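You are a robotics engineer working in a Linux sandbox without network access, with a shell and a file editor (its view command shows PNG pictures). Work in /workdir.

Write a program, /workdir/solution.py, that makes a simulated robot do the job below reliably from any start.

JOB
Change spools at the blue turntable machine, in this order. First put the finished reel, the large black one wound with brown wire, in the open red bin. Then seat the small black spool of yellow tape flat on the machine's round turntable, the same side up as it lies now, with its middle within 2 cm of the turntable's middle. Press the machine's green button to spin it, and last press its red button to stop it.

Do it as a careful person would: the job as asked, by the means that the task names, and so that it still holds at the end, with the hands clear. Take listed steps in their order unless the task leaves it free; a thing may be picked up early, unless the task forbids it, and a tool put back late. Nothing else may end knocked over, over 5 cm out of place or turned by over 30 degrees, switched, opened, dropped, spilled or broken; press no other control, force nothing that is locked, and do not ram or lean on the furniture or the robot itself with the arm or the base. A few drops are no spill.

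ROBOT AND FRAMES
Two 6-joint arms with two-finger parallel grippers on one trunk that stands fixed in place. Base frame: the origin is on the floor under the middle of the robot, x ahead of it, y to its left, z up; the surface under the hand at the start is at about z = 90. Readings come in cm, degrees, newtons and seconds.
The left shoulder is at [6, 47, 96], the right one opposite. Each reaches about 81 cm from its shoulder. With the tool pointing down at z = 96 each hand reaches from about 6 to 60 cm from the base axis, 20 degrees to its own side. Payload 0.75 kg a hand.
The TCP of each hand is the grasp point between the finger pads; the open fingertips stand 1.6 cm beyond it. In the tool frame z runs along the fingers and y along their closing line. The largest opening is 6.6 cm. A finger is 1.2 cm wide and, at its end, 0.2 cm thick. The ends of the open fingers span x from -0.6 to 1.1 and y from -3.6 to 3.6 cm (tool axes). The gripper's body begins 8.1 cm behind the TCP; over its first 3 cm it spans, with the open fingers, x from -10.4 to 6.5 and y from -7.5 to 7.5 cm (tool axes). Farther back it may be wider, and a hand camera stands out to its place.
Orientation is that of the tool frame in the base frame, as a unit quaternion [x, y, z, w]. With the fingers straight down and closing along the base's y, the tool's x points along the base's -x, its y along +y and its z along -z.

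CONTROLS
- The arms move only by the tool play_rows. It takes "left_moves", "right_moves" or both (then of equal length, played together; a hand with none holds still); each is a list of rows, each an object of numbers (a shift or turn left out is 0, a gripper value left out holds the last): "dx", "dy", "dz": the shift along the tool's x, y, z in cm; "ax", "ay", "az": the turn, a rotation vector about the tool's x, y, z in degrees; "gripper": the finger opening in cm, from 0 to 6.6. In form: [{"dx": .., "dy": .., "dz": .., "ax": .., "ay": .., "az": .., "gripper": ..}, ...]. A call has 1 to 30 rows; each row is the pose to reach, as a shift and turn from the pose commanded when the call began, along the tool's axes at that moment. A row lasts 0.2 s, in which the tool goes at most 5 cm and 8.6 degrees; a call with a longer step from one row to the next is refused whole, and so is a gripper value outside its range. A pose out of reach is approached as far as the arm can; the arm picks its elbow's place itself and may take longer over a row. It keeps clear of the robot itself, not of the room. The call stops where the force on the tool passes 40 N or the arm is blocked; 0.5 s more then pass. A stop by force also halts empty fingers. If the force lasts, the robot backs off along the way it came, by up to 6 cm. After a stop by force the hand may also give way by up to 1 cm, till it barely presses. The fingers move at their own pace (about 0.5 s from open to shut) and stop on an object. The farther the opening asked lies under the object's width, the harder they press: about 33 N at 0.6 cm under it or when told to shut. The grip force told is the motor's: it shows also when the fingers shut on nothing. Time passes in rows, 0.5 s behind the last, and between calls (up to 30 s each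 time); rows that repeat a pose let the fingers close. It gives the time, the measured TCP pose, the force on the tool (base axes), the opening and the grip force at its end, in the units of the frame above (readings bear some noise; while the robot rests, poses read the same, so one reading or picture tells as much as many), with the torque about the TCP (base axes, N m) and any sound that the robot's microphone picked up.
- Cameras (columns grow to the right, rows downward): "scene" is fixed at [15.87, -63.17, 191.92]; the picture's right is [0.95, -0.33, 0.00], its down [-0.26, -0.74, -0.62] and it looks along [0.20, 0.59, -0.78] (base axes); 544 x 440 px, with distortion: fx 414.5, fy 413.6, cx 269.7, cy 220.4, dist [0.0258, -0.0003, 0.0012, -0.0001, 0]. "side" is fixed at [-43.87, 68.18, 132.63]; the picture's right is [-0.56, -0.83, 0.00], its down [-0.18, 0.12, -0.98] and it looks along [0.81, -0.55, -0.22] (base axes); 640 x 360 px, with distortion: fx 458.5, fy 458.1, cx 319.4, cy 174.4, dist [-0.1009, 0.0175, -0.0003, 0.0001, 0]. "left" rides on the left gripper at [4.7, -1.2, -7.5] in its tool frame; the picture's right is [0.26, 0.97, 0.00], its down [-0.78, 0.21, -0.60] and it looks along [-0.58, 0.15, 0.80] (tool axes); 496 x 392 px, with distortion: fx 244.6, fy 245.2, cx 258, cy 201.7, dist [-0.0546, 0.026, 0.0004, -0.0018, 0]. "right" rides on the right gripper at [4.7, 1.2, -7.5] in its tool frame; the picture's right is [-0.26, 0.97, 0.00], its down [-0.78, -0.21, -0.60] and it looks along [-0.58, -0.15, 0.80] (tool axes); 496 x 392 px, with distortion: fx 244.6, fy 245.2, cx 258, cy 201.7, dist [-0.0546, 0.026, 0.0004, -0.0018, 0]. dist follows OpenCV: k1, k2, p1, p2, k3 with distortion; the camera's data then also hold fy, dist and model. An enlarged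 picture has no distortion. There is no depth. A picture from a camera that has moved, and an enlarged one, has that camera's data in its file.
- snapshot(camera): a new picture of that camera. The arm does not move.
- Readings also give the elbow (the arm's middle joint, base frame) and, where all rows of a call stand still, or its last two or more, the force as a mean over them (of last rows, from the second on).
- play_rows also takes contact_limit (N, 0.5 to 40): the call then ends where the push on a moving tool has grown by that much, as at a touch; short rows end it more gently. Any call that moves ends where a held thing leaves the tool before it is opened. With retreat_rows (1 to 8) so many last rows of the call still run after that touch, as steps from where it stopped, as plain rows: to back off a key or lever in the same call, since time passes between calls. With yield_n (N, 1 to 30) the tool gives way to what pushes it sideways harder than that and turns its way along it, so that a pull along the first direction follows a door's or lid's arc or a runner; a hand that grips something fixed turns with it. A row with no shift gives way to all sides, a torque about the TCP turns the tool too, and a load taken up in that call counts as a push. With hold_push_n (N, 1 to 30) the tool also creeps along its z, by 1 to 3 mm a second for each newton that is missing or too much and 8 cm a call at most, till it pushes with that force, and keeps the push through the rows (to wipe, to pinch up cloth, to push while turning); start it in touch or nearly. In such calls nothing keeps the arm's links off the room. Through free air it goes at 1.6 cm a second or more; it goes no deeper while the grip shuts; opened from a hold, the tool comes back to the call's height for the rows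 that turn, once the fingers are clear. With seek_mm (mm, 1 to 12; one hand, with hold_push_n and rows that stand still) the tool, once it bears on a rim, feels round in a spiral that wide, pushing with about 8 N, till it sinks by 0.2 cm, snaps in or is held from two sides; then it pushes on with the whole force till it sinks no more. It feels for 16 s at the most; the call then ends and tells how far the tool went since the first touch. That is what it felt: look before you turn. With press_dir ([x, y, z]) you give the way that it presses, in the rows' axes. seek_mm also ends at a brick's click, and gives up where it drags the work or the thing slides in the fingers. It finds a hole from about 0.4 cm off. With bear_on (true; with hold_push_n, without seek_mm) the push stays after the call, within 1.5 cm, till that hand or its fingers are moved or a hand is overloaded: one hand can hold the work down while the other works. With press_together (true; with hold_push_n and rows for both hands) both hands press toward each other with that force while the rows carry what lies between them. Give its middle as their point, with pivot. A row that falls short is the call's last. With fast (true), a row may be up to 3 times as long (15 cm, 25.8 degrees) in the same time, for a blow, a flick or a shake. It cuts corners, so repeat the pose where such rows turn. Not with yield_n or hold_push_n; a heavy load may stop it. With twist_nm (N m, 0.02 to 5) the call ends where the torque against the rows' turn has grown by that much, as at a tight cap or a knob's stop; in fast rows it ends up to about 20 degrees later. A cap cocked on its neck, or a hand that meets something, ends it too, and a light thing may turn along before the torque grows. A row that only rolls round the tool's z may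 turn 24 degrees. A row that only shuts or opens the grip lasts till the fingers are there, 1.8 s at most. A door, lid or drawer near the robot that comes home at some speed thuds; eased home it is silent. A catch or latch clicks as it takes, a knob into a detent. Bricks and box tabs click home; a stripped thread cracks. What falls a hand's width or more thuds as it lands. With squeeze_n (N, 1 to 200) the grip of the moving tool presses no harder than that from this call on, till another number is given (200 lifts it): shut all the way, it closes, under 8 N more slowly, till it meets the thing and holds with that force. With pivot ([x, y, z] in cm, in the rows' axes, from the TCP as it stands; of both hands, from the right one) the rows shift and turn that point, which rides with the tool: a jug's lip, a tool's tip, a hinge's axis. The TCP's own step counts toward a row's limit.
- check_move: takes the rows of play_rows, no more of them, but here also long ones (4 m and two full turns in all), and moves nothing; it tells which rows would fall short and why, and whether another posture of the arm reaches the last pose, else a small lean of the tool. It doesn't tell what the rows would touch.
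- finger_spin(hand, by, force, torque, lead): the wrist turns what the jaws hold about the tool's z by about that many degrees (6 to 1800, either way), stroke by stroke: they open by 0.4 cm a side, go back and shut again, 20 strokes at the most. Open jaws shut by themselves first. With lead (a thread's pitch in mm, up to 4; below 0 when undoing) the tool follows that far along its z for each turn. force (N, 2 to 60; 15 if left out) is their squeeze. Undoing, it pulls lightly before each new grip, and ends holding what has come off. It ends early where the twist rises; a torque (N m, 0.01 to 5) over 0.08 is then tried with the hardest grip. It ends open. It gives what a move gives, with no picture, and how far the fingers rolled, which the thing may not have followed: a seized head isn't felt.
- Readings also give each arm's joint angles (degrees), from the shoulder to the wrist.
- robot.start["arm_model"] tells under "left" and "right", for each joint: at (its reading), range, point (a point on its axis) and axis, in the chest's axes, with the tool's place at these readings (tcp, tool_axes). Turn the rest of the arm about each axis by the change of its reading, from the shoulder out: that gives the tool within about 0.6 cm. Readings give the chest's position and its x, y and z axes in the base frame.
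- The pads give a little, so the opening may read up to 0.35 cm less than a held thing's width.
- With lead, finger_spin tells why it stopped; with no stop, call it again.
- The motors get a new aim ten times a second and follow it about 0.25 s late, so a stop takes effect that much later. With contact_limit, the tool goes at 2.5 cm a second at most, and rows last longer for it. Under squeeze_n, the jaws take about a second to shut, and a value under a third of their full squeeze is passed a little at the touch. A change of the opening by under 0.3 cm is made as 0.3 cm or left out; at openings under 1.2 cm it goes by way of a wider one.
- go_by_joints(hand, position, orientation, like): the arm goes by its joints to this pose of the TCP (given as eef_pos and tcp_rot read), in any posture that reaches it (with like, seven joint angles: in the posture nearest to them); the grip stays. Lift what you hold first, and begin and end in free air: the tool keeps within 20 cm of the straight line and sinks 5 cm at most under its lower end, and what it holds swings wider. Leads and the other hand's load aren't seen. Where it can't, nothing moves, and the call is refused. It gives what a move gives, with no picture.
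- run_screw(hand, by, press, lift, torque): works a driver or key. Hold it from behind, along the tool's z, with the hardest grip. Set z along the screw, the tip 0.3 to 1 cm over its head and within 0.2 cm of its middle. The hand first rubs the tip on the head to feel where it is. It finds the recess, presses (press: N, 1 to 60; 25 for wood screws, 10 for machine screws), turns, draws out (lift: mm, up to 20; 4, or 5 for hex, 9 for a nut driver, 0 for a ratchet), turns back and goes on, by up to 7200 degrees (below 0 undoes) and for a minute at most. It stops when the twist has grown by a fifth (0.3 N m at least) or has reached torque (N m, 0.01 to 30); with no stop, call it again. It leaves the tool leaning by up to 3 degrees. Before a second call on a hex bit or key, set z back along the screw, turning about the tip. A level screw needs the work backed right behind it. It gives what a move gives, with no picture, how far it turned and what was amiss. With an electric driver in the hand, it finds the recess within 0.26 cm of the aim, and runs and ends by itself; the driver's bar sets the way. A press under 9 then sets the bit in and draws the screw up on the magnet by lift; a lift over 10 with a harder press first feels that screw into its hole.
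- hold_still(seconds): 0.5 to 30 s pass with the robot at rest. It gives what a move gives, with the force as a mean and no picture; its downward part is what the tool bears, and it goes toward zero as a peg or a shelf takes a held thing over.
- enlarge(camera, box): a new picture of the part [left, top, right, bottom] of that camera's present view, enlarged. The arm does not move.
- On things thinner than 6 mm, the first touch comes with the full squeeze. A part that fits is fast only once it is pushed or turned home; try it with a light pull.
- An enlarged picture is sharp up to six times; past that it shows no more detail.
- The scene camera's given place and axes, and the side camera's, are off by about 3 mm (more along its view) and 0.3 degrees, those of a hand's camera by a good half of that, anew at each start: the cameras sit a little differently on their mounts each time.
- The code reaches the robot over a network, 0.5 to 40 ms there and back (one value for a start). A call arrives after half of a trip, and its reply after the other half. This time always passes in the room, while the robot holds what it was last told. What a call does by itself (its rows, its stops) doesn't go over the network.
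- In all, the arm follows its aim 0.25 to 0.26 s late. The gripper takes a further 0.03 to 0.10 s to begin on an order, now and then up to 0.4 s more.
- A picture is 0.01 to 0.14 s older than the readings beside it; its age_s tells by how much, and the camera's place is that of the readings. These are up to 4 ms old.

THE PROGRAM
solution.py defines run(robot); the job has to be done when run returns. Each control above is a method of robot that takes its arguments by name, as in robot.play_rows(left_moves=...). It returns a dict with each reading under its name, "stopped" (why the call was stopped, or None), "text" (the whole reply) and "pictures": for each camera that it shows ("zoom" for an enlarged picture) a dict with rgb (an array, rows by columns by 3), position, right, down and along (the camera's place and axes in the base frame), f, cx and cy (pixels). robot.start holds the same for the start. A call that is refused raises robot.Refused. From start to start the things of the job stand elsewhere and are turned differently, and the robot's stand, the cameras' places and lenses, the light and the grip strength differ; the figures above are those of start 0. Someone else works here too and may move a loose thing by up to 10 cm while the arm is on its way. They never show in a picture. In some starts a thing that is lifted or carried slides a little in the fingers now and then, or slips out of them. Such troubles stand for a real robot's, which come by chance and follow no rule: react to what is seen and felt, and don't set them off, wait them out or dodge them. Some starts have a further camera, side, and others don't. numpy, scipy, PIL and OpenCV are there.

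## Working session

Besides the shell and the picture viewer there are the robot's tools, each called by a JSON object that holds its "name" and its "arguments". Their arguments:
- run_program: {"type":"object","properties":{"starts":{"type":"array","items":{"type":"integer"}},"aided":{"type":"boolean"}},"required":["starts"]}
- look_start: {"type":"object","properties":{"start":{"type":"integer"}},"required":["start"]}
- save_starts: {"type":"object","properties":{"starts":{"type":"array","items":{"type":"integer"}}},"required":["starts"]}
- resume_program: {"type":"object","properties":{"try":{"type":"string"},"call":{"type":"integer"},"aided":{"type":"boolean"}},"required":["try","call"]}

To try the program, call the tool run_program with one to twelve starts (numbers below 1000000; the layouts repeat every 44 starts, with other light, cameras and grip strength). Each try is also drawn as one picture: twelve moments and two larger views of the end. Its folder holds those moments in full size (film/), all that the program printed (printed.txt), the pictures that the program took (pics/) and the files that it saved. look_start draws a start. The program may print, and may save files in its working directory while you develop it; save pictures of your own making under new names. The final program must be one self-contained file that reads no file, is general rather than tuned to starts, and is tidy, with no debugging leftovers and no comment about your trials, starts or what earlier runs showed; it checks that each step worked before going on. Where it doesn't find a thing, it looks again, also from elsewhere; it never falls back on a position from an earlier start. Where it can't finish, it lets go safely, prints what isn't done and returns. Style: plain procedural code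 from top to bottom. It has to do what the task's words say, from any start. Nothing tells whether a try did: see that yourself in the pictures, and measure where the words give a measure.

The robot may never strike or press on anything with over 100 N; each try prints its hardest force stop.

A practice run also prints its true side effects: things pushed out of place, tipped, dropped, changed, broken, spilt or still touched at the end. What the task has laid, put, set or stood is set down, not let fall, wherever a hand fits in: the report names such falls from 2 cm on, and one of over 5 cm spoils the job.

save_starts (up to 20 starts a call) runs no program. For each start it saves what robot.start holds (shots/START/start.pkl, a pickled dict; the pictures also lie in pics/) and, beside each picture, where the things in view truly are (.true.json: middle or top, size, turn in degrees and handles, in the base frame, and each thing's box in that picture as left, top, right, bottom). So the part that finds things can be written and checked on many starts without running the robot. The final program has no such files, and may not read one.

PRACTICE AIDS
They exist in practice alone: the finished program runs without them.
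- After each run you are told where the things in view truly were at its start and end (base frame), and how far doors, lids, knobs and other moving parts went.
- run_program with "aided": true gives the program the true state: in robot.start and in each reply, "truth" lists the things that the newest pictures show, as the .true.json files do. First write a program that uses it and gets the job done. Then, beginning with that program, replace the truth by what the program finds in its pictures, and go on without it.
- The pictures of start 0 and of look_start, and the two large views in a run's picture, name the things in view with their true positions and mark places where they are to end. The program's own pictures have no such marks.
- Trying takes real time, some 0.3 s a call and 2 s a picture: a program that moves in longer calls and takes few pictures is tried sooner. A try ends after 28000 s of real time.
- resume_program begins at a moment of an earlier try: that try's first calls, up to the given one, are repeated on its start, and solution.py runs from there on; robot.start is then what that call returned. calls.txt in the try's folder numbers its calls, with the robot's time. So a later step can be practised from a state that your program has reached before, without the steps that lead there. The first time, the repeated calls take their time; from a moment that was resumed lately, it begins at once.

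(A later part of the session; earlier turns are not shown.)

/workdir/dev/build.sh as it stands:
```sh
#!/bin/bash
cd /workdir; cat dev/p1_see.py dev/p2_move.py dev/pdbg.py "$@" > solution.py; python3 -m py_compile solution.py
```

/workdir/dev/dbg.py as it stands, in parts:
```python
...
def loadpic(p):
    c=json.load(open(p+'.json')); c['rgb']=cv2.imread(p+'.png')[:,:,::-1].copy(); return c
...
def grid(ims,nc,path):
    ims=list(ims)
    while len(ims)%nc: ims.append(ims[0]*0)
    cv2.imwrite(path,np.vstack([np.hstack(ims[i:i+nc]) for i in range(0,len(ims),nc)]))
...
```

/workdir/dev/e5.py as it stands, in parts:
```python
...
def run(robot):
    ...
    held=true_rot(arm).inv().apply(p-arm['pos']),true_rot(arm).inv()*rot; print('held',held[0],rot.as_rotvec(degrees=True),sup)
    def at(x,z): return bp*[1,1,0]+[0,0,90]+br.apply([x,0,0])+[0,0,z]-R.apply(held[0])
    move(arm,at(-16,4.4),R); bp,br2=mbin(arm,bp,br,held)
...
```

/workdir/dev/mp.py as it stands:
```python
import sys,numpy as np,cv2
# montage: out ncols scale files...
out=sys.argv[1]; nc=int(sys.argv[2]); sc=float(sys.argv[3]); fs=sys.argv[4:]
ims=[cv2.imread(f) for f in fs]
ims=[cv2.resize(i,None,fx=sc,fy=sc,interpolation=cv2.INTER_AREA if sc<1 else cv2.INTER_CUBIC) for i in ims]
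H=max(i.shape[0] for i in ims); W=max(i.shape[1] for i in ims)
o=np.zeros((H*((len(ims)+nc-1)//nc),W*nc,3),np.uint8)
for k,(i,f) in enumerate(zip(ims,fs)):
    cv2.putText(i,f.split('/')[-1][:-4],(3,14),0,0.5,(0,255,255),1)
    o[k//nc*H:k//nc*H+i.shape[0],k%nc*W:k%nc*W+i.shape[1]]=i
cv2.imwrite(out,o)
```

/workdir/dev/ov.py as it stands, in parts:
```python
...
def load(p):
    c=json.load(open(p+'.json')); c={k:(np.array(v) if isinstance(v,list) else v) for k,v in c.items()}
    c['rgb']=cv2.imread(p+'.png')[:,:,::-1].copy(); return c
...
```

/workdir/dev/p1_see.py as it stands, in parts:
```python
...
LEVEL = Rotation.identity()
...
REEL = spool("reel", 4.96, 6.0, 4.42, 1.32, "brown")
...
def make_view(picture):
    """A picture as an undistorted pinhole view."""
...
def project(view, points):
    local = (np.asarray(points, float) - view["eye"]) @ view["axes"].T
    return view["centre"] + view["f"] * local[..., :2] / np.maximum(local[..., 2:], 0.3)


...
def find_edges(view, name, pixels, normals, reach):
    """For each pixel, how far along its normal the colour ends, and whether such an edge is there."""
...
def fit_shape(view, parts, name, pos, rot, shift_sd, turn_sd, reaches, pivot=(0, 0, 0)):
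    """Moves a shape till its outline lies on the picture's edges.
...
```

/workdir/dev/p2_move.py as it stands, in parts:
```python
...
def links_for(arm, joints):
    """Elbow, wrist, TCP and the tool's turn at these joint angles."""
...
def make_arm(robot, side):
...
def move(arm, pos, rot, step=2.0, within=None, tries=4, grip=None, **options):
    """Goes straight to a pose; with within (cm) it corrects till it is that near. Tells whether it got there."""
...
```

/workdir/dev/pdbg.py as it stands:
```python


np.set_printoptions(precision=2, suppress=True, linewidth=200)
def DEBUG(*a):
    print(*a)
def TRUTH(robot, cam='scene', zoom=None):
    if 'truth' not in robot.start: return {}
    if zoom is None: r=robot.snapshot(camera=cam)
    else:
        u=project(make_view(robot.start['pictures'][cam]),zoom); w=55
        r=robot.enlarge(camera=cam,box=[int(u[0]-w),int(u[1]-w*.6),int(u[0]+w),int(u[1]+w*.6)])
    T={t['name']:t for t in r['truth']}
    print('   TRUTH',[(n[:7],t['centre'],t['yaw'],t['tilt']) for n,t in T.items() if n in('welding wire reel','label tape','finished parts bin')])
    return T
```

```bash
cd /workdir; head -30 runs/008_start0/printed.txt; ls runs/008_start0/pics | tr '\n' ' '; python3 dev/mp.py v/a.png 3 0.9 $(ls runs/008_start0/pics/*.png | tail -16 | sed -n '1p;2p;3p;4p;5p;7p;8p;12p;15p')
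```

```text
mount right [ 0.05 -0.01 -0.03] 0.952
   TRUTH [('welding', [38.9, -23.1, 93.0], -127.0, 0), ('finishe', [55.1, -42.0, 93.7], -110.0, 0), ('label t', [37.6, -4.4, 91.4], -126.0, 0)]
  move right [ 36.29 -21.78 104.2 ] err [-0.24 -0.    0.03] [-0.1 -0.6  0.2] [-11.0, -10.5, -5.6] 48.5 
  seen [ 38.54 -22.58  90.03] lean [-2.9   0.76 -0.  ] 0.99
  move right [ 35.93 -21.25  98.83] err [-0.04 -0.31 -0.23] [-0.5  0.2  0.5] [1.4, 2.0, 6.6] 45.6 
  move right [ 35.93 -21.25  98.83] err [0.13 0.07 0.04] [ 0.  -0.3 -0.5] [-10.2, -8.8, -4.2] 45.6 
  seen [ 38.54 -22.61  90.07] lean [-2.96  0.78  0.  ] 1.0
  move right [ 35.93 -21.29  98.67] err [-0.18 -0.1  -0.06] [-0.1  0.3 -0.2] [11.4, 8.7, 1.6] 45.5 
  move right [ 35.93 -21.29  98.67] err [ 0.04  0.1  -0.09] [ 0.3 -0.   0.2] [-12.9, -9.2, -5.7] 45.5 
  move right [ 35.93 -21.29  96.27] err [-0.03  0.02  0.04] [0.1 0.1 0.1] [1.3, 1.6, 6.2] 44.3 
  grip 0 3.85 32.8 None
  move right [ 35.95 -21.31 100.86] err [ 0.05 -0.01 -0.25] [-0.   0.2  0.1] [-0.2, -0.1, -11.6] 46.6 
held [ 0.22 -3.06  6.15] [-0.16  0.01  0.  ] 0.9924242424242424
  move right [ 37.26 -35.27 100.55] err [-0.07  0.23  0.2 ] [ 0.2  0.1 -0. ] [14.9, 6.4, 1.7] 41.4 
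  bin [ 55.1 -42.   90. ] [  0.   0. -20.] 0.0
  move right [ 41.02 -36.64 100.55] err [ 0.09 -0.09  0.12] [0.1 0.1 0.1] [-14.8, -3.2, -9.4] 44.0 
  bin [ 55.1 -42.   90. ] [  0.   0. -20.] 0.0
   TRUTH [('welding', [43.9, -38.2, 97.4], -126.0, 1), ('finishe', [55.1, -42.0, 93.7], -110.0, 0), ('label t', [37.6, -4.4, 91.4], -126.0, 0)]
  move right [ 43.84 -37.67 100.55] err [ 0.04  0.06 -0.06] [ 0.   0.1 -0. ] [-15.2, -2.1, -8.5] 46.1 
   TRUTH [('welding', [46.7, -39.1, 97.2], -126.0, 1), ('finishe', [55.1, -42.0, 93.7], -110.0, 0), ('label t', [37.6, -4.4, 91.4], -126.0, 0)]
  move right [ 45.72 -38.35 100.55] err [-0.06 -0.01 -0.03] [-0.   0.2  0.1] [-18.4, -2.7, -9.0] 47.5 
   TRUTH [('welding', [48.4, -39.8, 97.3], -126.0, 1), ('finishe', [55.8, -42.4, 93.8], -110.0, 0), ('label t', [37.6, -4.4, 91.4], -126.0, 0)]
  move right [ 47.6  -39.04 100.55] err [-0.06  0.01 -0.05] [0.1 0.1 0.1] [-17.9, -1.1, -8.0] 48.9 
   TRUTH [('welding', [50.3, -40.4, 97.2], -126.0, 1), ('finishe', [57.7, -43.1, 93.8], -110.0, 0), ('label t', [37.6, -4.4, 91.4], -126.0, 0)]
  move right [ 50.42 -40.06 100.55] err [-0.04 -0.04 -0.06] [0.  0.1 0.2] [-19.6, -0.6, -7.7] 51.2 
   TRUTH [('welding', [53.1, -41.4, 97.2], -126.0, 2), ('finishe', [60.5, -44.1, 93.7], -110.0, 0), ('label t', [37.6, -4.4, 91.4], -126.0, 0)]
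  move right [ 53.24 -41.09 100.55] err [-0.07 -0.06 -0.06] [0.  0.1 0.2] [-22.4, -2.0, -7.6] 53.6 
   TRUTH [('welding', [55.9, -42.4, 97.2], -126.0, 2), ('finishe', [63.3, -45.1, 93.7], -110.0, 0), ('label t', [37.6, -4.4, 91.4], -126.0, 0)]
  move right [ 53.24 -41.09  98.65] err [ 0.07 -0.02  1.55] [ 0.2 -1.7  0.3] [8.6, 0.4, 27.9] 52.7 
   TRUTH [('welding', [56.1, -42.4, 97.2], -126.0, 1), ('finishe', [63.6, -45.2, 93.7], -110.0, 0), ('label t', [37.6, -4.4, 91.4], -126.0, 0)]
000_left.json 000_left.png 000_right.json 000_right.png 000_scene.json 000_scene.png 000_side.json 000_side.png 001_scene.json 001_scene.png 003_right.json 003_right.png 007_right.json 007_right.png 014_right.json 014_right.png 016_right.json 016_right.png 018_right.json 018_right.png 019_zoom.json 019_zoom.png 022_zoom.json 022_zoom.png 024_zoom.json 024_zoom.png 026_zoom.json 026_zoom.png 028_zoom.json 028_zoom.png 031_zoom.json 031_zoom.png 032_right.json 032_right.png 034_zoom.json 034_zoom.png 036_zoom.json 036_zoom.png 039_zoom.json 039_zoom.png 041_zoom.json 041_zoom.png 042_right.json 042_right.png 046_zoom.json 046_zoom.png 047_right.json 047_right.png 
```

View /workdir/v/a.png

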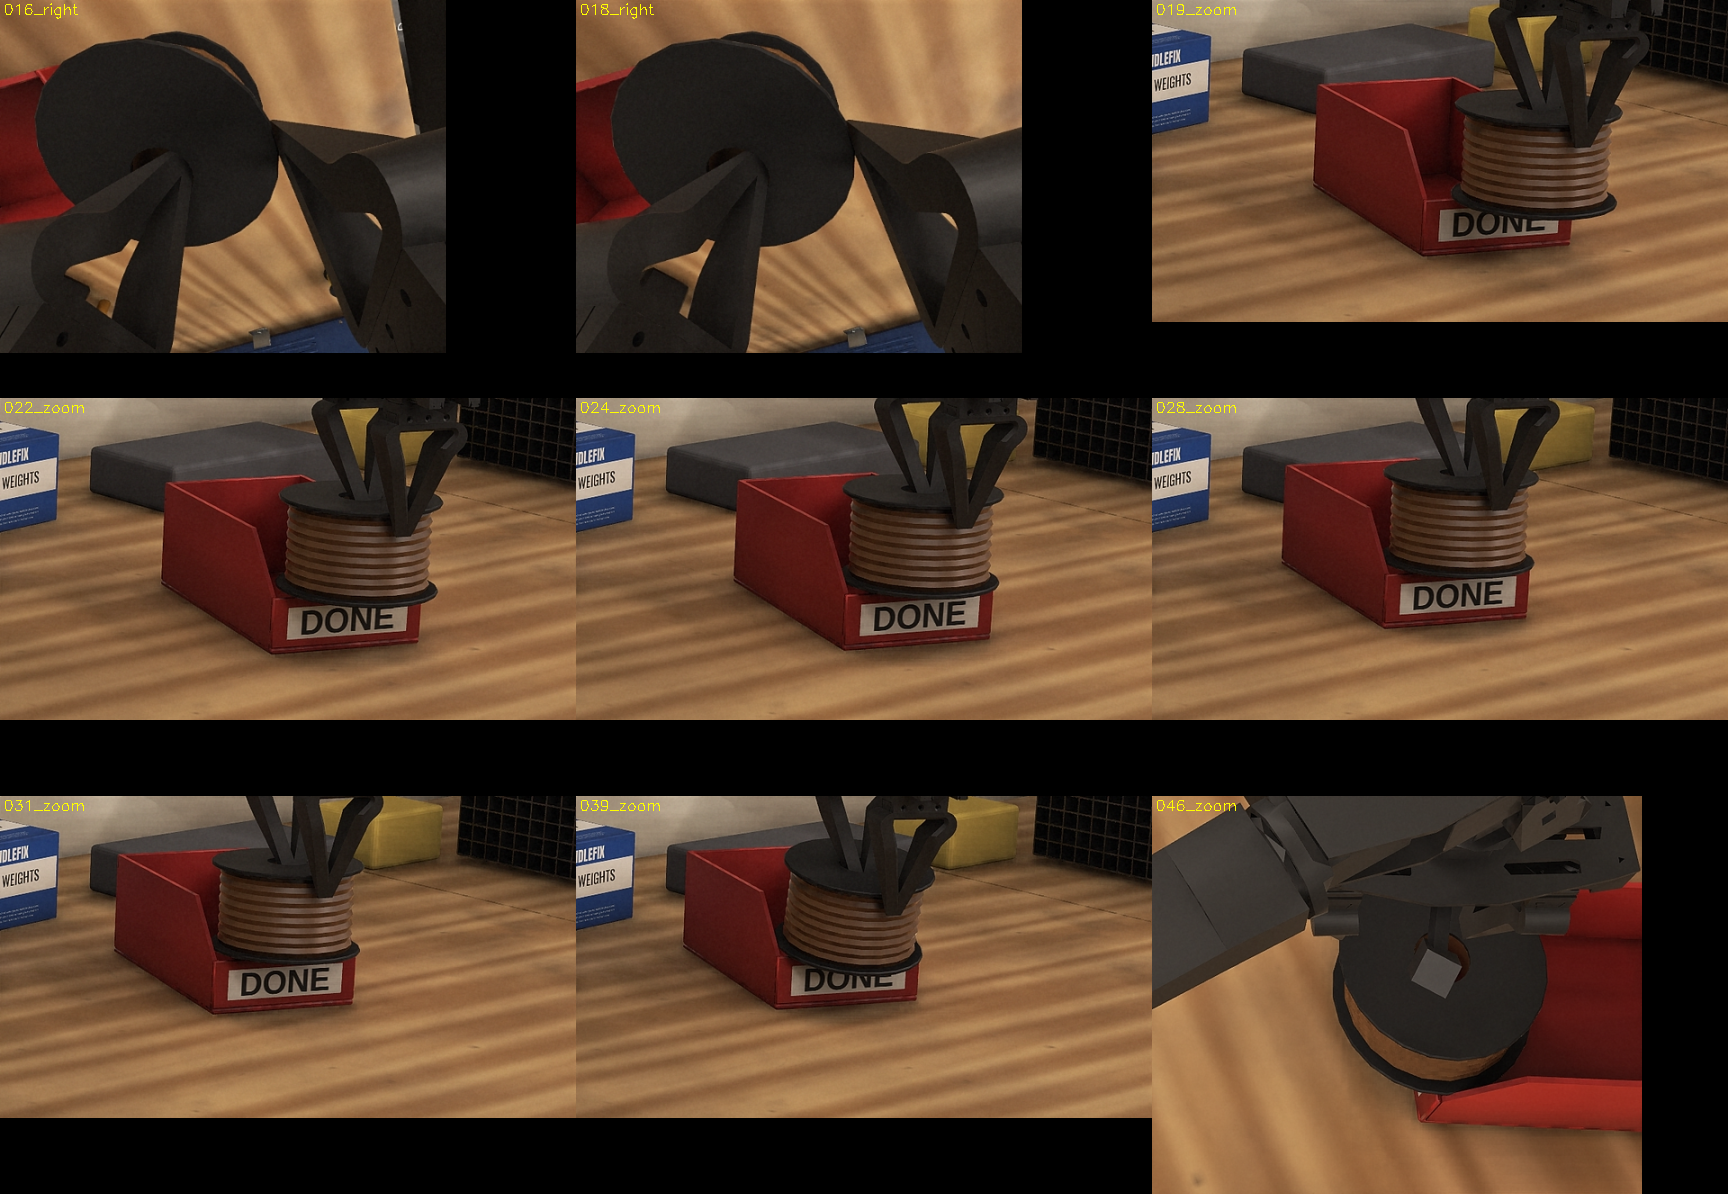

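```bash
cd /workdir; cat > dev/m4.py <<'EOF'
exec(open('dev/p1_see.py').read()); exec(open('dev/dbg.py').read())
import matplotlib; 
EOF
python3 -c "import matplotlib" 2>&1; cat > dev/m4.py <<'EOF'
exec(open('dev/p1_see.py').read()); exec(open('dev/dbg.py').read())
for f,p0 in (('003',[38.54,-22.6,90]),('007',[38.54,-22.6,90]),('014',[38.54,-22.6,94.4])):
    v=make_view(loadpic(f'runs/008_start0/pics/{f}_right'))
    p,r,sup=fit_shape(v,REEL['parts'],'black',np.array(p0,float),LEVEL,1.0,[3,3,0],[30,20,10,5,3],pivot=(0,0,6))
    a=np.radians(np.arange(0,360,1.0)); e=np.c_[np.cos(a),np.sin(a),0*a]
    for z in (6,):
        P=p+r.apply(e*4.96+[0,0,z]); u=project(v,P); u2=project(v,P+r.apply(e)*0.01); n=(u2-u); sc=np.linalg.norm(n,axis=1)*100; n/=np.linalg.norm(n,axis=1)[:,None]
        off,ok=find_edges(v,'black',u,n,6); rad=4.96+off/sc
        print(f,sup,ok.sum(),np.percentile(rad[ok],[5,50,95]))
        res=(rad-np.median(rad[ok])); ok&=abs(res)<0.12
        for N in range(10,33):
            c=(res*np.exp(1j*N*a))[ok].mean()*2
            if abs(c)>0.012: print('   N',N,round(abs(c),3),'vertex at',round(np.degrees(np.angle(c))/N,1))
EOF
python3 dev/m4.py
```

```text
Traceback (most recent call last):
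  File "<string>", line 1, in <module>
    import matplotlib
ModuleNotFoundError: No module named 'matplotlib'
003 0.944954128440367 337 [4.93 4.95 5.17]
   N 24 0.018 vertex at 7.1
007 0.9024390243902439 283 [4.93 4.95 5.  ]
   N 24 0.017 vertex at 6.7
014 0.8470588235294118 267 [4.93 4.95 5.02]
   N 24 0.015 vertex at -6.8
```

```bash
cd /workdir; python3 - <<'EOF'
s=open('dev/e5.py').read()
i=s.index("    def at(x,z)")
s=s[:i]+'''    global DEBUG
    DEBUG=lambda *a:None
    def at(x,z,R): return bp*[1,1,0]+[0,0,90]+br.apply([x,0,0])+[0,0,z]-R.apply(held[0])
    def rel():
        T={t['name']:t for t in robot.snapshot(camera='side')['truth']}
        b=T['finished parts bin']; r=T['welding wire reel']
        q=Rotation.from_euler('z',b['yaw']+90,degrees=True).inv().apply(np.array(r['centre'])-b['centre'])+[0,0,3.75]
        print('rel',q,'yaw',r['yaw']-b['yaw'],'tilt',r['tilt'],'bin',b['centre'],b['yaw']); return q
    move(arm,at(-16,4.4,R),R); move(arm,at(-12,4.4,R),R,within=0.15)
    x=-7.5
    for a in range(0,40,3):
        Ra=Rotation.from_euler('z',a-10,degrees=True)*R
        move(arm,at(x-1.5,4.4,Ra),Ra,step=0.5); move(arm,at(x,4.4,Ra),Ra,step=0.3,free=False); q=rel(); x+=0.6
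        if q[0]>-6: break
'''
open('dev/e6.py','w').write(s)
EOF
dev/build.sh dev/e6.py
```

```text
(no output)
```

{"name": "run_program", "arguments": {"starts": [0], "aided": true}}

```text
start 0: the program ran to its end; ended at 55 s after 55 calls; force stops 0; side effects: done bin was pushed out of place; spool is still touched; picture: runs/009_start0/film.png
truly, at the start (base frame, cm): welding wire reel middle [38.9, -23.1, 93.0], turned -127.0 degrees; finished parts bin middle [55.1, -42.0, 93.7], turned -110.0 degrees; label tape middle [37.6, -4.4, 91.4], turned -126.0 degrees; wheel balancer table top top [60.0, 35.0, 101.7], turned -90.0 degrees; wheel balancer start button middle [31.2, 21.4, 95.0], slid to -0.0 (shut 0.0, open 0.4); wheel balancer stop button middle [31.2, 16.6, 95.0], slid to -0.0 (shut 0.0, open 0.4); wheel balancer table middle [60.0, 35.0, 101.1], turned to 0.0 degrees (shut 0.0, open 360.0); aero bench drawer middle [43.3, -30.0, 77.3], slid to 0.0 (shut 0.0, open 35.1)
truly, at the end (base frame, cm): welding wire reel middle [55.3, -42.2, 97.2], turned -100.0 degrees; finished parts bin middle [63.3, -43.7, 93.7], turned -101.0 degrees; label tape middle [37.6, -4.4, 91.4], turned -126.0 degrees; wheel balancer table top top [60.0, 35.0, 101.7], turned -90.0 degrees; wheel balancer start button middle [31.2, 21.4, 95.0], slid to -0.0 (shut 0.0, open 0.4); wheel balancer stop button middle [31.2, 16.6, 95.0], slid to -0.0 (shut 0.0, open 0.4); aero bench drawer middle [43.3, -30.0, 77.3], slid to 0.0 (shut 0.0, open 35.1); cordless inflator middle [75.0, -24.2, 100.0], turned -90.0 degrees; wheel weights box middle [86.7, -40.3, 93.5], turned -85.0 degrees; cradle block middle [84.0, -65.0, 92.0]; wheel balancer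 table middle [60.0, 35.0, 101.1], turned to 0.0 degrees (shut 0.0, open 360.0)
truly, parts that move: wheel balancer start button slides from 0 (shut) to 4 (open) mm: -0 at the start, -0 to -0 on the way, -0 at the end; wheel balancer stop button slides from 0 (shut) to 4 (open) mm: -0 at the start, -0 to -0 on the way, -0 at the end; wheel balancer table turns from 0 (shut) to 360 (open) degrees: 0 at the start, 0 to 0 on the way, 0 at the end; aero bench drawer slides from 0 (shut) to 351 (open) mm: 0 at the start, 0 to 0 on the way, 0 at the end
mount right [ 0.05 -0.01 -0.03] 0.952
   TRUTH [('welding', [38.9, -23.1, 93.0], -127.0, 0), ('finishe', [55.1, -42.0, 93.7], -110.0, 0), ('label t', [37.6, -4.4, 91.4], -126.0, 0)]
  move right [ 36.29 -21.78 104.2 ] err [-0.21  0.06  0.06] [-0.1 -0.6  0.3] [-11.2, -10.7, -5.9] 48.5 
  seen [ 38.53 -22.6   90.04] lean [-2.89  0.74 -0.  ] 1.0
  move right [ 35.93 -21.28  98.84] err [-0.07 -0.31 -0.21] [-0.4  0.1  0.1] [1.4, 2.1, 6.5] 45.6 
  move right [ 35.93 -21.28  98.84] err [ 0.08 -0.1  -0.11] [-0.2 -0.1  0.2] [-11.5, -10.2, -6.5] 45.6 
  seen [ 38.55 -22.6   90.09] lean [-2.97  0.83  0.  ] 1.0
  move right [ 35.94 -21.28  98.69] err [0.01 0.06 0.14] [0.1 0.2 0.1] [-9.7, -8.5, -4.5] 45.5 
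  move right [ 35.94 -21.28  96.29] err [-0.07  0.03 -0.  ] [-0.1  0.3 -0.1] [2.1, 0.8, 5.9] 44.4 
  grip 0 3.85 32.6 None
  move right [ 35.86 -21.27 100.84] err [-0.02  0.08 -0.15] [-0.1  0.3  0.1] [1.4, 0.8, -12.5] 46.6 
held [ 0.18 -3.06  6.16] [0.13 0.25 0.  ] 0.9774436090225563
rel [-8.06  0.08  7.15] yaw -30.0 tilt 2 bin [55.6, -42.3, 93.7] -109.0
rel [-8.25  0.01  7.05] yaw -27.0 tilt 2 bin [56.3, -42.6, 93.7] -109.0
rel [-8.25  0.16  7.15] yaw -25.0 tilt 1 bin [56.8, -42.7, 93.7] -108.0
rel [-8.38  0.05  7.15] yaw -23.0 tilt 2 bin [57.6, -42.8, 93.7] -107.0
rel [-8.32  0.03  7.15] yaw -19.0 tilt 1 bin [58.2, -42.9, 93.7] -108.0
rel [-8.06 -0.1   7.15] yaw -16.0 tilt 1 bin [58.4, -43.0, 93.7] -108.0
rel [-7.97  0.07  7.15] yaw -14.0 tilt 1 bin [58.9, -43.2, 93.7] -107.0
rel [-7.91  0.02  7.25] yaw -12.0 tilt 1 bin [59.5, -43.2, 93.7] -106.0
rel [-8.15  0.03  7.15] yaw -11.0 tilt 1 bin [60.3, -43.3, 93.7] -104.0
rel [-8.2   0.1   7.15] yaw -10.0 tilt 1 bin [61.1, -43.3, 93.7] -102.0
rel [-8.34  0.05  7.15] yaw -9.0 tilt 1 bin [61.7, -43.2, 93.7] -100.0
rel [-8.45 -0.01  7.15] yaw -5.0 tilt 1 bin [62.4, -43.4, 93.7] -101.0
rel [-8.24 -0.07  7.15] yaw -2.0 tilt 1 bin [62.8, -43.5, 93.7] -101.0
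rel [-8.14 -0.05  7.25] yaw 1.0 tilt 1 bin [63.3, -43.7, 93.7] -101.0
```

```bash
cd /workdir; cat > dev/lay.py <<'EOF'
import pickle, json, glob, os, numpy as np
def truth(s):
    T={}
    for f in glob.glob(f'shots/{s}/pics/*.true.json'):
        for t in json.load(open(f))['things']: T[t['name']]=t
    return T
if __name__=='__main__':
    d=pickle.load(open('shots/0/start.pkl','rb')); print(d['arm_model']['right']['range'])
    for s in range(32):
        T=truth(s); g=lambda n:np.array(T[n].get('centre',T[n].get('top')))[:2] if n in T else np.full(2,np.nan)
        r,b,t,m=g('welding wire reel'),g('finished parts bin'),g('label tape'),g('wheel balancer table top')
        R,L=np.array([6,-47]),np.array([6,47]); n=np.linalg.norm
        by=T['finished parts bin']['yaw']+90 if 'finished parts bin' in T else np.nan
        rel=(by-np.degrees(np.arctan2(*(b-R)[::-1]))+180)%360-180
        print(f"{s:2d} m{m} reel{r} dR {n(r-R):4.1f} dL {n(r-L):4.1f} | bin{b} d {n(b-R):4.1f} rel {rel:4.0f} | tape{t} dL {n(t-L):4.1f} dR {n(t-R):4.1f} | tt {n(m-L):4.1f} rb {n(r-b):4.1f} rt {n(r-t):4.1f}".replace('. ',' '))
EOF
python3 dev/lay.py
```

```text
[[-175.0, 175.0], [-104.0, 70.0], [0.0, 0.0], [2.0, 178.0], [-175.0, 175.0], [-105.0, 126.0], [-175.0, 175.0]]
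 0 m[60 35.] reel[ 38.9 -23.1] dR 40.7 dL 77.4 | bin[ 55.1 -42 ] d 49.4 rel  -26 | tape[37.6 -4.4] dL 60.3 dR 53.0 | tt 55.3 rb 24.9 rt 18.7
 1 m[60 40.] reel[ 42.8 -13.9] dR 49.5 dL 71.2 | bin[ 49  -32.7] d 45.3 rel   61 | tape[38.2  7.7] dL 50.8 dR 63.5 | tt 54.5 rb 19.8 rt 22.1
 2 m[60 35.] reel[54.4 -8 ] dR 62.2 dL 73.3 | bin[ 59.4 -26.1] d 57.3 rel   90 | tape[41.7  2.5] dL 57.1 dR 61.0 | tt 55.3 rb 18.8 rt 16.5
 3 m[65 50.] reel[54.5  0.8] dR 68.1 dL 67.0 | bin[ 41  -20.8] d 43.7 rel  -56 | tape[49.7 17.3] dL 52.8 dR 77.7 | tt 59.1 rb 25.5 rt 17.2
 4 m[75 40.] reel[51.7 -8.6] dR 59.7 dL 72.0 | bin[ 60.9 -32.4] d 56.8 rel  101 | tape[54.6  5.9] dL 63.6 dR 71.8 | tt 69.4 rb 25.5 rt 14.8
 5 m[65 30.] reel[ 56.3 -33.1] dR 52.2 dL 94.6 | bin[ 35.4 -41.7] d 29.9 rel   72 | tape[ 48.9 -15.9] dL 76.1 dR 53.0 | tt 61.4 rb 22.6 rt 18.7
 6 m[70 35.] reel[51.8 -5.9] dR 61.5 dL 70.0 | bin[ 42.6 -34.1] d 38.8 rel  -31 | tape[38.9 -3.2] dL 60.0 dR 54.8 | tt 65.1 rb 29.7 rt 13.2
 7 m[60 35.] reel[ 46.7 -22 ] dR 47.8 dL 80.1 | bin[ 45.9 -39.5] d 40.6 rel   10 | tape[47.8 -4.9] dL 66.6 dR 59.3 | tt 55.3 rb 17.5 rt 17.1
 8 m[60 35.] reel[ 39.4 -11.3] dR 48.9 dL 67.2 | bin[ 40.6 -45.7] d 34.6 rel  123 | tape[44.3  4.7] dL 57.1 dR 64.3 | tt 55.3 rb 34.4 rt 16.7
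 9 m[60 45.] reel[39.2 -6.8] dR 52.1 dL 63.2 | bin[ 60.6 -29.4] d 57.4 rel  133 | tape[51.1  7.3] dL 60.1 dR 70.6 | tt 54.0 rb 31.1 rt 18.5
10 m[60 35.] reel[ 30.5 -15.3] dR 40.1 dL 66.9 | bin[ 39.5 -31.2] d 37.0 rel  -17 | tape[28  -2.8] dL 54.4 dR 49.4 | tt 55.3 rb 18.3 rt 12.7
11 m[60 45.] reel[ 50.4 -13.9] dR 55.4 dL 75.4 | bin[ 32.6 -32.3] d 30.4 rel -171 | tape[44.5  6.3] dL 56.0 dR 65.8 | tt 54.0 rb 25.6 rt 21.0
12 m[60 35.] reel[ 34.9 -13.9] dR 43.9 dL 67.4 | bin[ 38.2 -42.7] d 32.5 rel  -89 | tape[31.9 -1 ] dL 54.5 dR 52.8 | tt 55.3 rb 29.0 rt 13.2
13 m[60 45.] reel[39.6 -5.1] dR 53.7 dL 62.0 | bin[ 59.7 -22.1] d 59.2 rel   -7 | tape[48.1 13.4] dL 53.9 dR 73.6 | tt 54.0 rb 26.3 rt 20.4
14 m[70 35.] reel[ 57.9 -12.4] dR 62.4 dL 78.9 | bin[ 57.7 -32.6] d 53.7 rel  141 | tape[42.4 -1.8] dL 60.9 dR 58.0 | tt 65.1 rb 20.2 rt 18.8
15 m[60 45.] reel[32.4 -5.3] dR 49.4 dL 58.6 | bin[ 56  -32.2] d 52.1 rel -114 | tape[35.6  7.3] dL 49.5 dR 61.8 | tt 54.0 rb 35.8 rt 13.0
16 m[60 35.] reel[ 42.8 -10 ] dR 52.2 dL 67.8 | bin[ 39.2 -32.2] d 36.3 rel -133 | tape[46.2  4.5] dL 58.5 dR 65.3 | tt 55.3 rb 22.5 rt 14.9
17 m[65 30.] reel[ 35.1 -13 ] dR 44.8 dL 66.7 | bin[ 54.9 -39.2] d 49.5 rel  -49 | tape[48.6 -6.1] dL 68.1 dR 59.1 | tt 61.4 rb 32.8 rt 15.2
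18 m[60 45.] reel[39.8 -9.2] dR 50.7 dL 65.6 | bin[ 46.4 -29.9] d 43.9 rel   60 | tape[39.5 15.2] dL 46.2 dR 70.6 | tt 54.0 rb 21.7 rt 24.4
19 m[60 40.] reel[ 29.9 -11.8] dR 42.5 dL 63.5 | bin[ 37.6 -37.8] d 32.9 rel  174 | tape[34.4  8.8] dL 47.6 dR 62.6 | tt 54.5 rb 27.1 rt 21.1
20 m[60 40.] reel[38.4 -8 ] dR 50.7 dL 63.8 | bin[ 43.1 -38.4] d 38.1 rel   -9 | tape[36.2  7.2] dL 50.0 dR 62.0 | tt 54.5 rb 30.8 rt 15.4
21 m[60 35.] reel[ 50.6 -26.2] dR 49.2 dL 85.7 | bin[ 42.1 -50.7] d 36.3 rel    5 | tape[32.4  2.9] dL 51.4 dR 56.5 | tt 55.3 rb 25.9 rt 34.3
22 m[65 40.] reel[59.1 -8.9] dR 65.4 dL 77.1 | bin[ 47.6 -23.8] d 47.6 rel   -9 | tape[44.1  3.5] dL 57.8 dR 63.3 | tt 59.4 rb 18.8 rt 19.5
23 m[60 40.] reel[52.1 -8.2] dR 60.3 dL 71.9 | bin[ 39.6 -25.9] d 39.7 rel  -40 | tape[40.3  5.2] dL 54.1 dR 62.5 | tt 54.5 rb 21.7 rt 17.9
24 m[60 35.] reel[ 34.2 -15.9] dR 42.0 dL 68.9 | bin[ 43.9 -43.4] d 38.1 rel  -45 | tape[40.5 -1.1] dL 59.2 dR 57.4 | tt 55.3 rb 29.2 rt 16.1
25 m[60 50.] reel[46.9  8 ] dR 68.5 dL 56.5 | bin[ 49.9 -21.4] d 50.8 rel -111 | tape[30.2  5.3] dL 48.2 dR 57.6 | tt 54.1 rb 29.6 rt 16.9
26 m[70 35.] reel[ 49.2 -25 ] dR 48.5 dL 84.0 | bin[ 61.2 -44.8] d 55.2 rel  -90 | tape[66.3 -7.9] dL 81.5 dR 71.9 | tt 65.1 rb 23.2 rt 24.2
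27 m[60 35.] reel[41.2 -9.4] dR 51.5 dL 66.5 | bin[ 33  -34.8] d 29.6 rel -104 | tape[28.4  2.2] dL 50.1 dR 54.1 | tt 55.3 rb 26.7 rt 17.3
28 m[60 25.] reel[ 36  -26.8] dR 36.2 dL 79.7 | bin[ 41.3 -53 ] d 35.8 rel  140 | tape[39.4 -7.8] dL 64.2 dR 51.5 | tt 58.3 rb 26.7 rt 19.3
29 m[65 50.] reel[49.9  9.5] dR 71.6 dL 57.7 | bin[ 66.8 -25.6] d 64.5 rel -107 | tape[69.7 14.3] dL 71.6 dR 88.4 | tt 59.1 rb 39.0 rt 20.4
30 m[60 35.] reel[34.3 -4.7] dR 50.9 dL 58.9 | bin[ 36.4 -37.7] d 31.8 rel  122 | tape[45.2 -4.2] dL 64.5 dR 58.0 | tt 55.3 rb 33.1 rt 10.9
31 m[60 35.] reel[ 39.4 -11.9] dR 48.5 dL 67.7 | bin[ 42.4 -32.4] d 39.2 rel  143 | tape[46.6  3.4] dL 59.6 dR 64.7 | tt 55.3 rb 20.7 rt 16.9
```

```bash
cd /workdir; cat > dev/p3_plan.py <<'EOF'


# ---------------------------------------------------------------- keeping clear
# Balls (x, y, z, radius) that hold a finger, counted from its gripping edge, and the rest of the hand.
FINGER_BALLS = np.array([[0.35, 0.1, 1.15, 0.55], [0.25, 0.45, -0.1, 0.95], [0.1, 1.0, -2.2, 1.55],
                         [0.3, 1.5, -4.8, 2.3], [0.0, 1.5, -7.2, 1.8]])
HAND_BALLS = np.array([[0, y, -9.5, 1.9] for y in (-6, -3, 0, 3, 6)]
                      + [[4.9, y, -7.9, 1.5] for y in (-1.2, 1.2)]
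                      + [[-4.5, 0, -12, 3.0], [-8, 0, -11, 3.0], [0, 0, -12, 3.5], [0, 0, -16, 3.5]])
JOINT_RANGE = np.array([[-150, 150], [-95, 68], [10, 168], [-170, 170], [12, 122], [-170, 170]])


def carried(pos, rot, points):
    """Points given in the frames of many poses, in the base frame."""
    return pos[..., None, :] + np.einsum("...ij,nj->...ni", rot.as_matrix(), points)


def arm_balls(arm, joints, opening, load=()):
    """Middles and radii of balls that hold the arm and the points of its load."""
    fingers = FINGER_BALLS + [0, opening / 2, 0, 0]
    balls = np.vstack([fingers, fingers * [1, -1, 1, 1], HAND_BALLS] + [np.r_[point, 0.2] for point in load])
    elbow, wrist, pos, rot = links_for(arm, joints)
    links = [a + (b - a) * share for a, b in ((wrist, elbow), (elbow, arm["shoulder"])) for share in np.arange(0, 1, 0.2)]
    return (np.concatenate([carried(pos, rot, balls[:, :3]), np.stack(links, -2)], -2),
            np.r_[balls[:, 3], np.full(len(links), 4.5)])
EOF
cat > dev/t_balls.py <<'EOF'
for f in ('p1_see','p2_move','p3_plan','dbg'): exec(open(f'dev/{f}.py').read())
class R: pass
ims=[]
for s in range(32):
    d=pickle.load(open(f'shots/{s}/start.pkl','rb'))
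    print(s,np.array(d['pictures']['scene']['position']).round(0),np.array(d['pictures']['side']['position']).round(0) if 'side' in d['pictures'] else '')
for s,cam in ((0,'scene'),(0,'side'),(3,'scene'),(5,'scene'),(9,'scene'),(12,'scene')):
    d=pickle.load(open(f'shots/{s}/start.pkl','rb')); r=R(); r.start=d
    v=make_view(d['pictures'][cam]); im=cv2.resize((255*(v['rgb'][:,:,::-1]/255).clip(0,1)**0.5).astype(np.uint8),None,fx=1.3,fy=1.3)
    for side in ('left','right'):
        a=make_arm(r,side); c,rad=arm_balls(a,a['joints'],6.6)
        for p,q in zip(c,rad):
            u=project(v,p)*1.3; cv2.circle(im,(int(u[0]),int(u[1])),int(1.3*q*v['f']/((p-v['eye'])@v['axes'][2])),(0,255,0),1)
    o=np.zeros((572,707,3),np.uint8); o[:im.shape[0],:min(707,im.shape[1])]=im[:572,:707]; ims.append(o)
grid(ims,3,'v/a.png')
EOF
python3 dev/t_balls.py | paste - - 
```

```text
0 [ 16. -63. 192.] [-44.  68. 133.]	1 [ 41. -59. 186.] [-36.  72. 127.]
2 [ 36. -73. 171.] [ 41.  98. 137.]	3 [-24.  33. 190.] [-77.  67. 158.]
4 [ 51. -90. 211.] [ -5. 126. 153.]	5 [ 18.  63. 187.] [ -84. -121.  174.]
6 [ 29. -64. 181.] [-59.  84. 134.]	7 [ 28. 122. 179.] [  23. -167.  153.]
8 [ 41. -79. 178.] [ -14. -164.  160.]	9 [-29.  48. 181.] [  3. -85. 138.]
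10 [ -27. -108.  225.] [-47.  91. 165.]	11 [ 21. -55. 192.] [-44.  70. 133.]
12 [ 39.  82. 173.] [-35.  62. 147.]	13 [-27.  54. 177.] [-125.   74.  137.]
14 [ 53.  63. 191.] [   9. -122.  132.]	15 [-45.  48. 215.] [-50.  61. 127.]
16 [ 30.  64. 188.] [ -76. -184.  143.]	17 [  49. -109.  192.] [  21. -169.  155.]
18 [ 29. -72. 172.] [-43.  68. 133.]	19 [ 39. -64. 187.] [-119.   86.  146.]
20 [-26.  48. 180.] [-71.  87. 135.]	21 [ 21. -95. 212.] [  10. -128.  160.]
22 [ 45.  68. 192.] [-98.  85. 181.]	23 [ 27. -58. 187.] [ -1. -82. 132.]
24 [-18.  55. 181.] [-43.  65. 126.]	25 [ 20. -66. 179.] [-20.  95. 137.]
26 [ 29. -68. 188.] [ -15. -119.  149.]	27 [-19.  49. 180.] [ 30. 134. 146.]
28 [ 42.  70. 179.] [   5. -103.  137.]	29 [ 47. -84. 214.] [ 26. 109. 150.]
30 [-21.  50. 178.] [ 39.  96. 150.]	31 [ 34. -71. 172.] [  15. -124.  135.]
```

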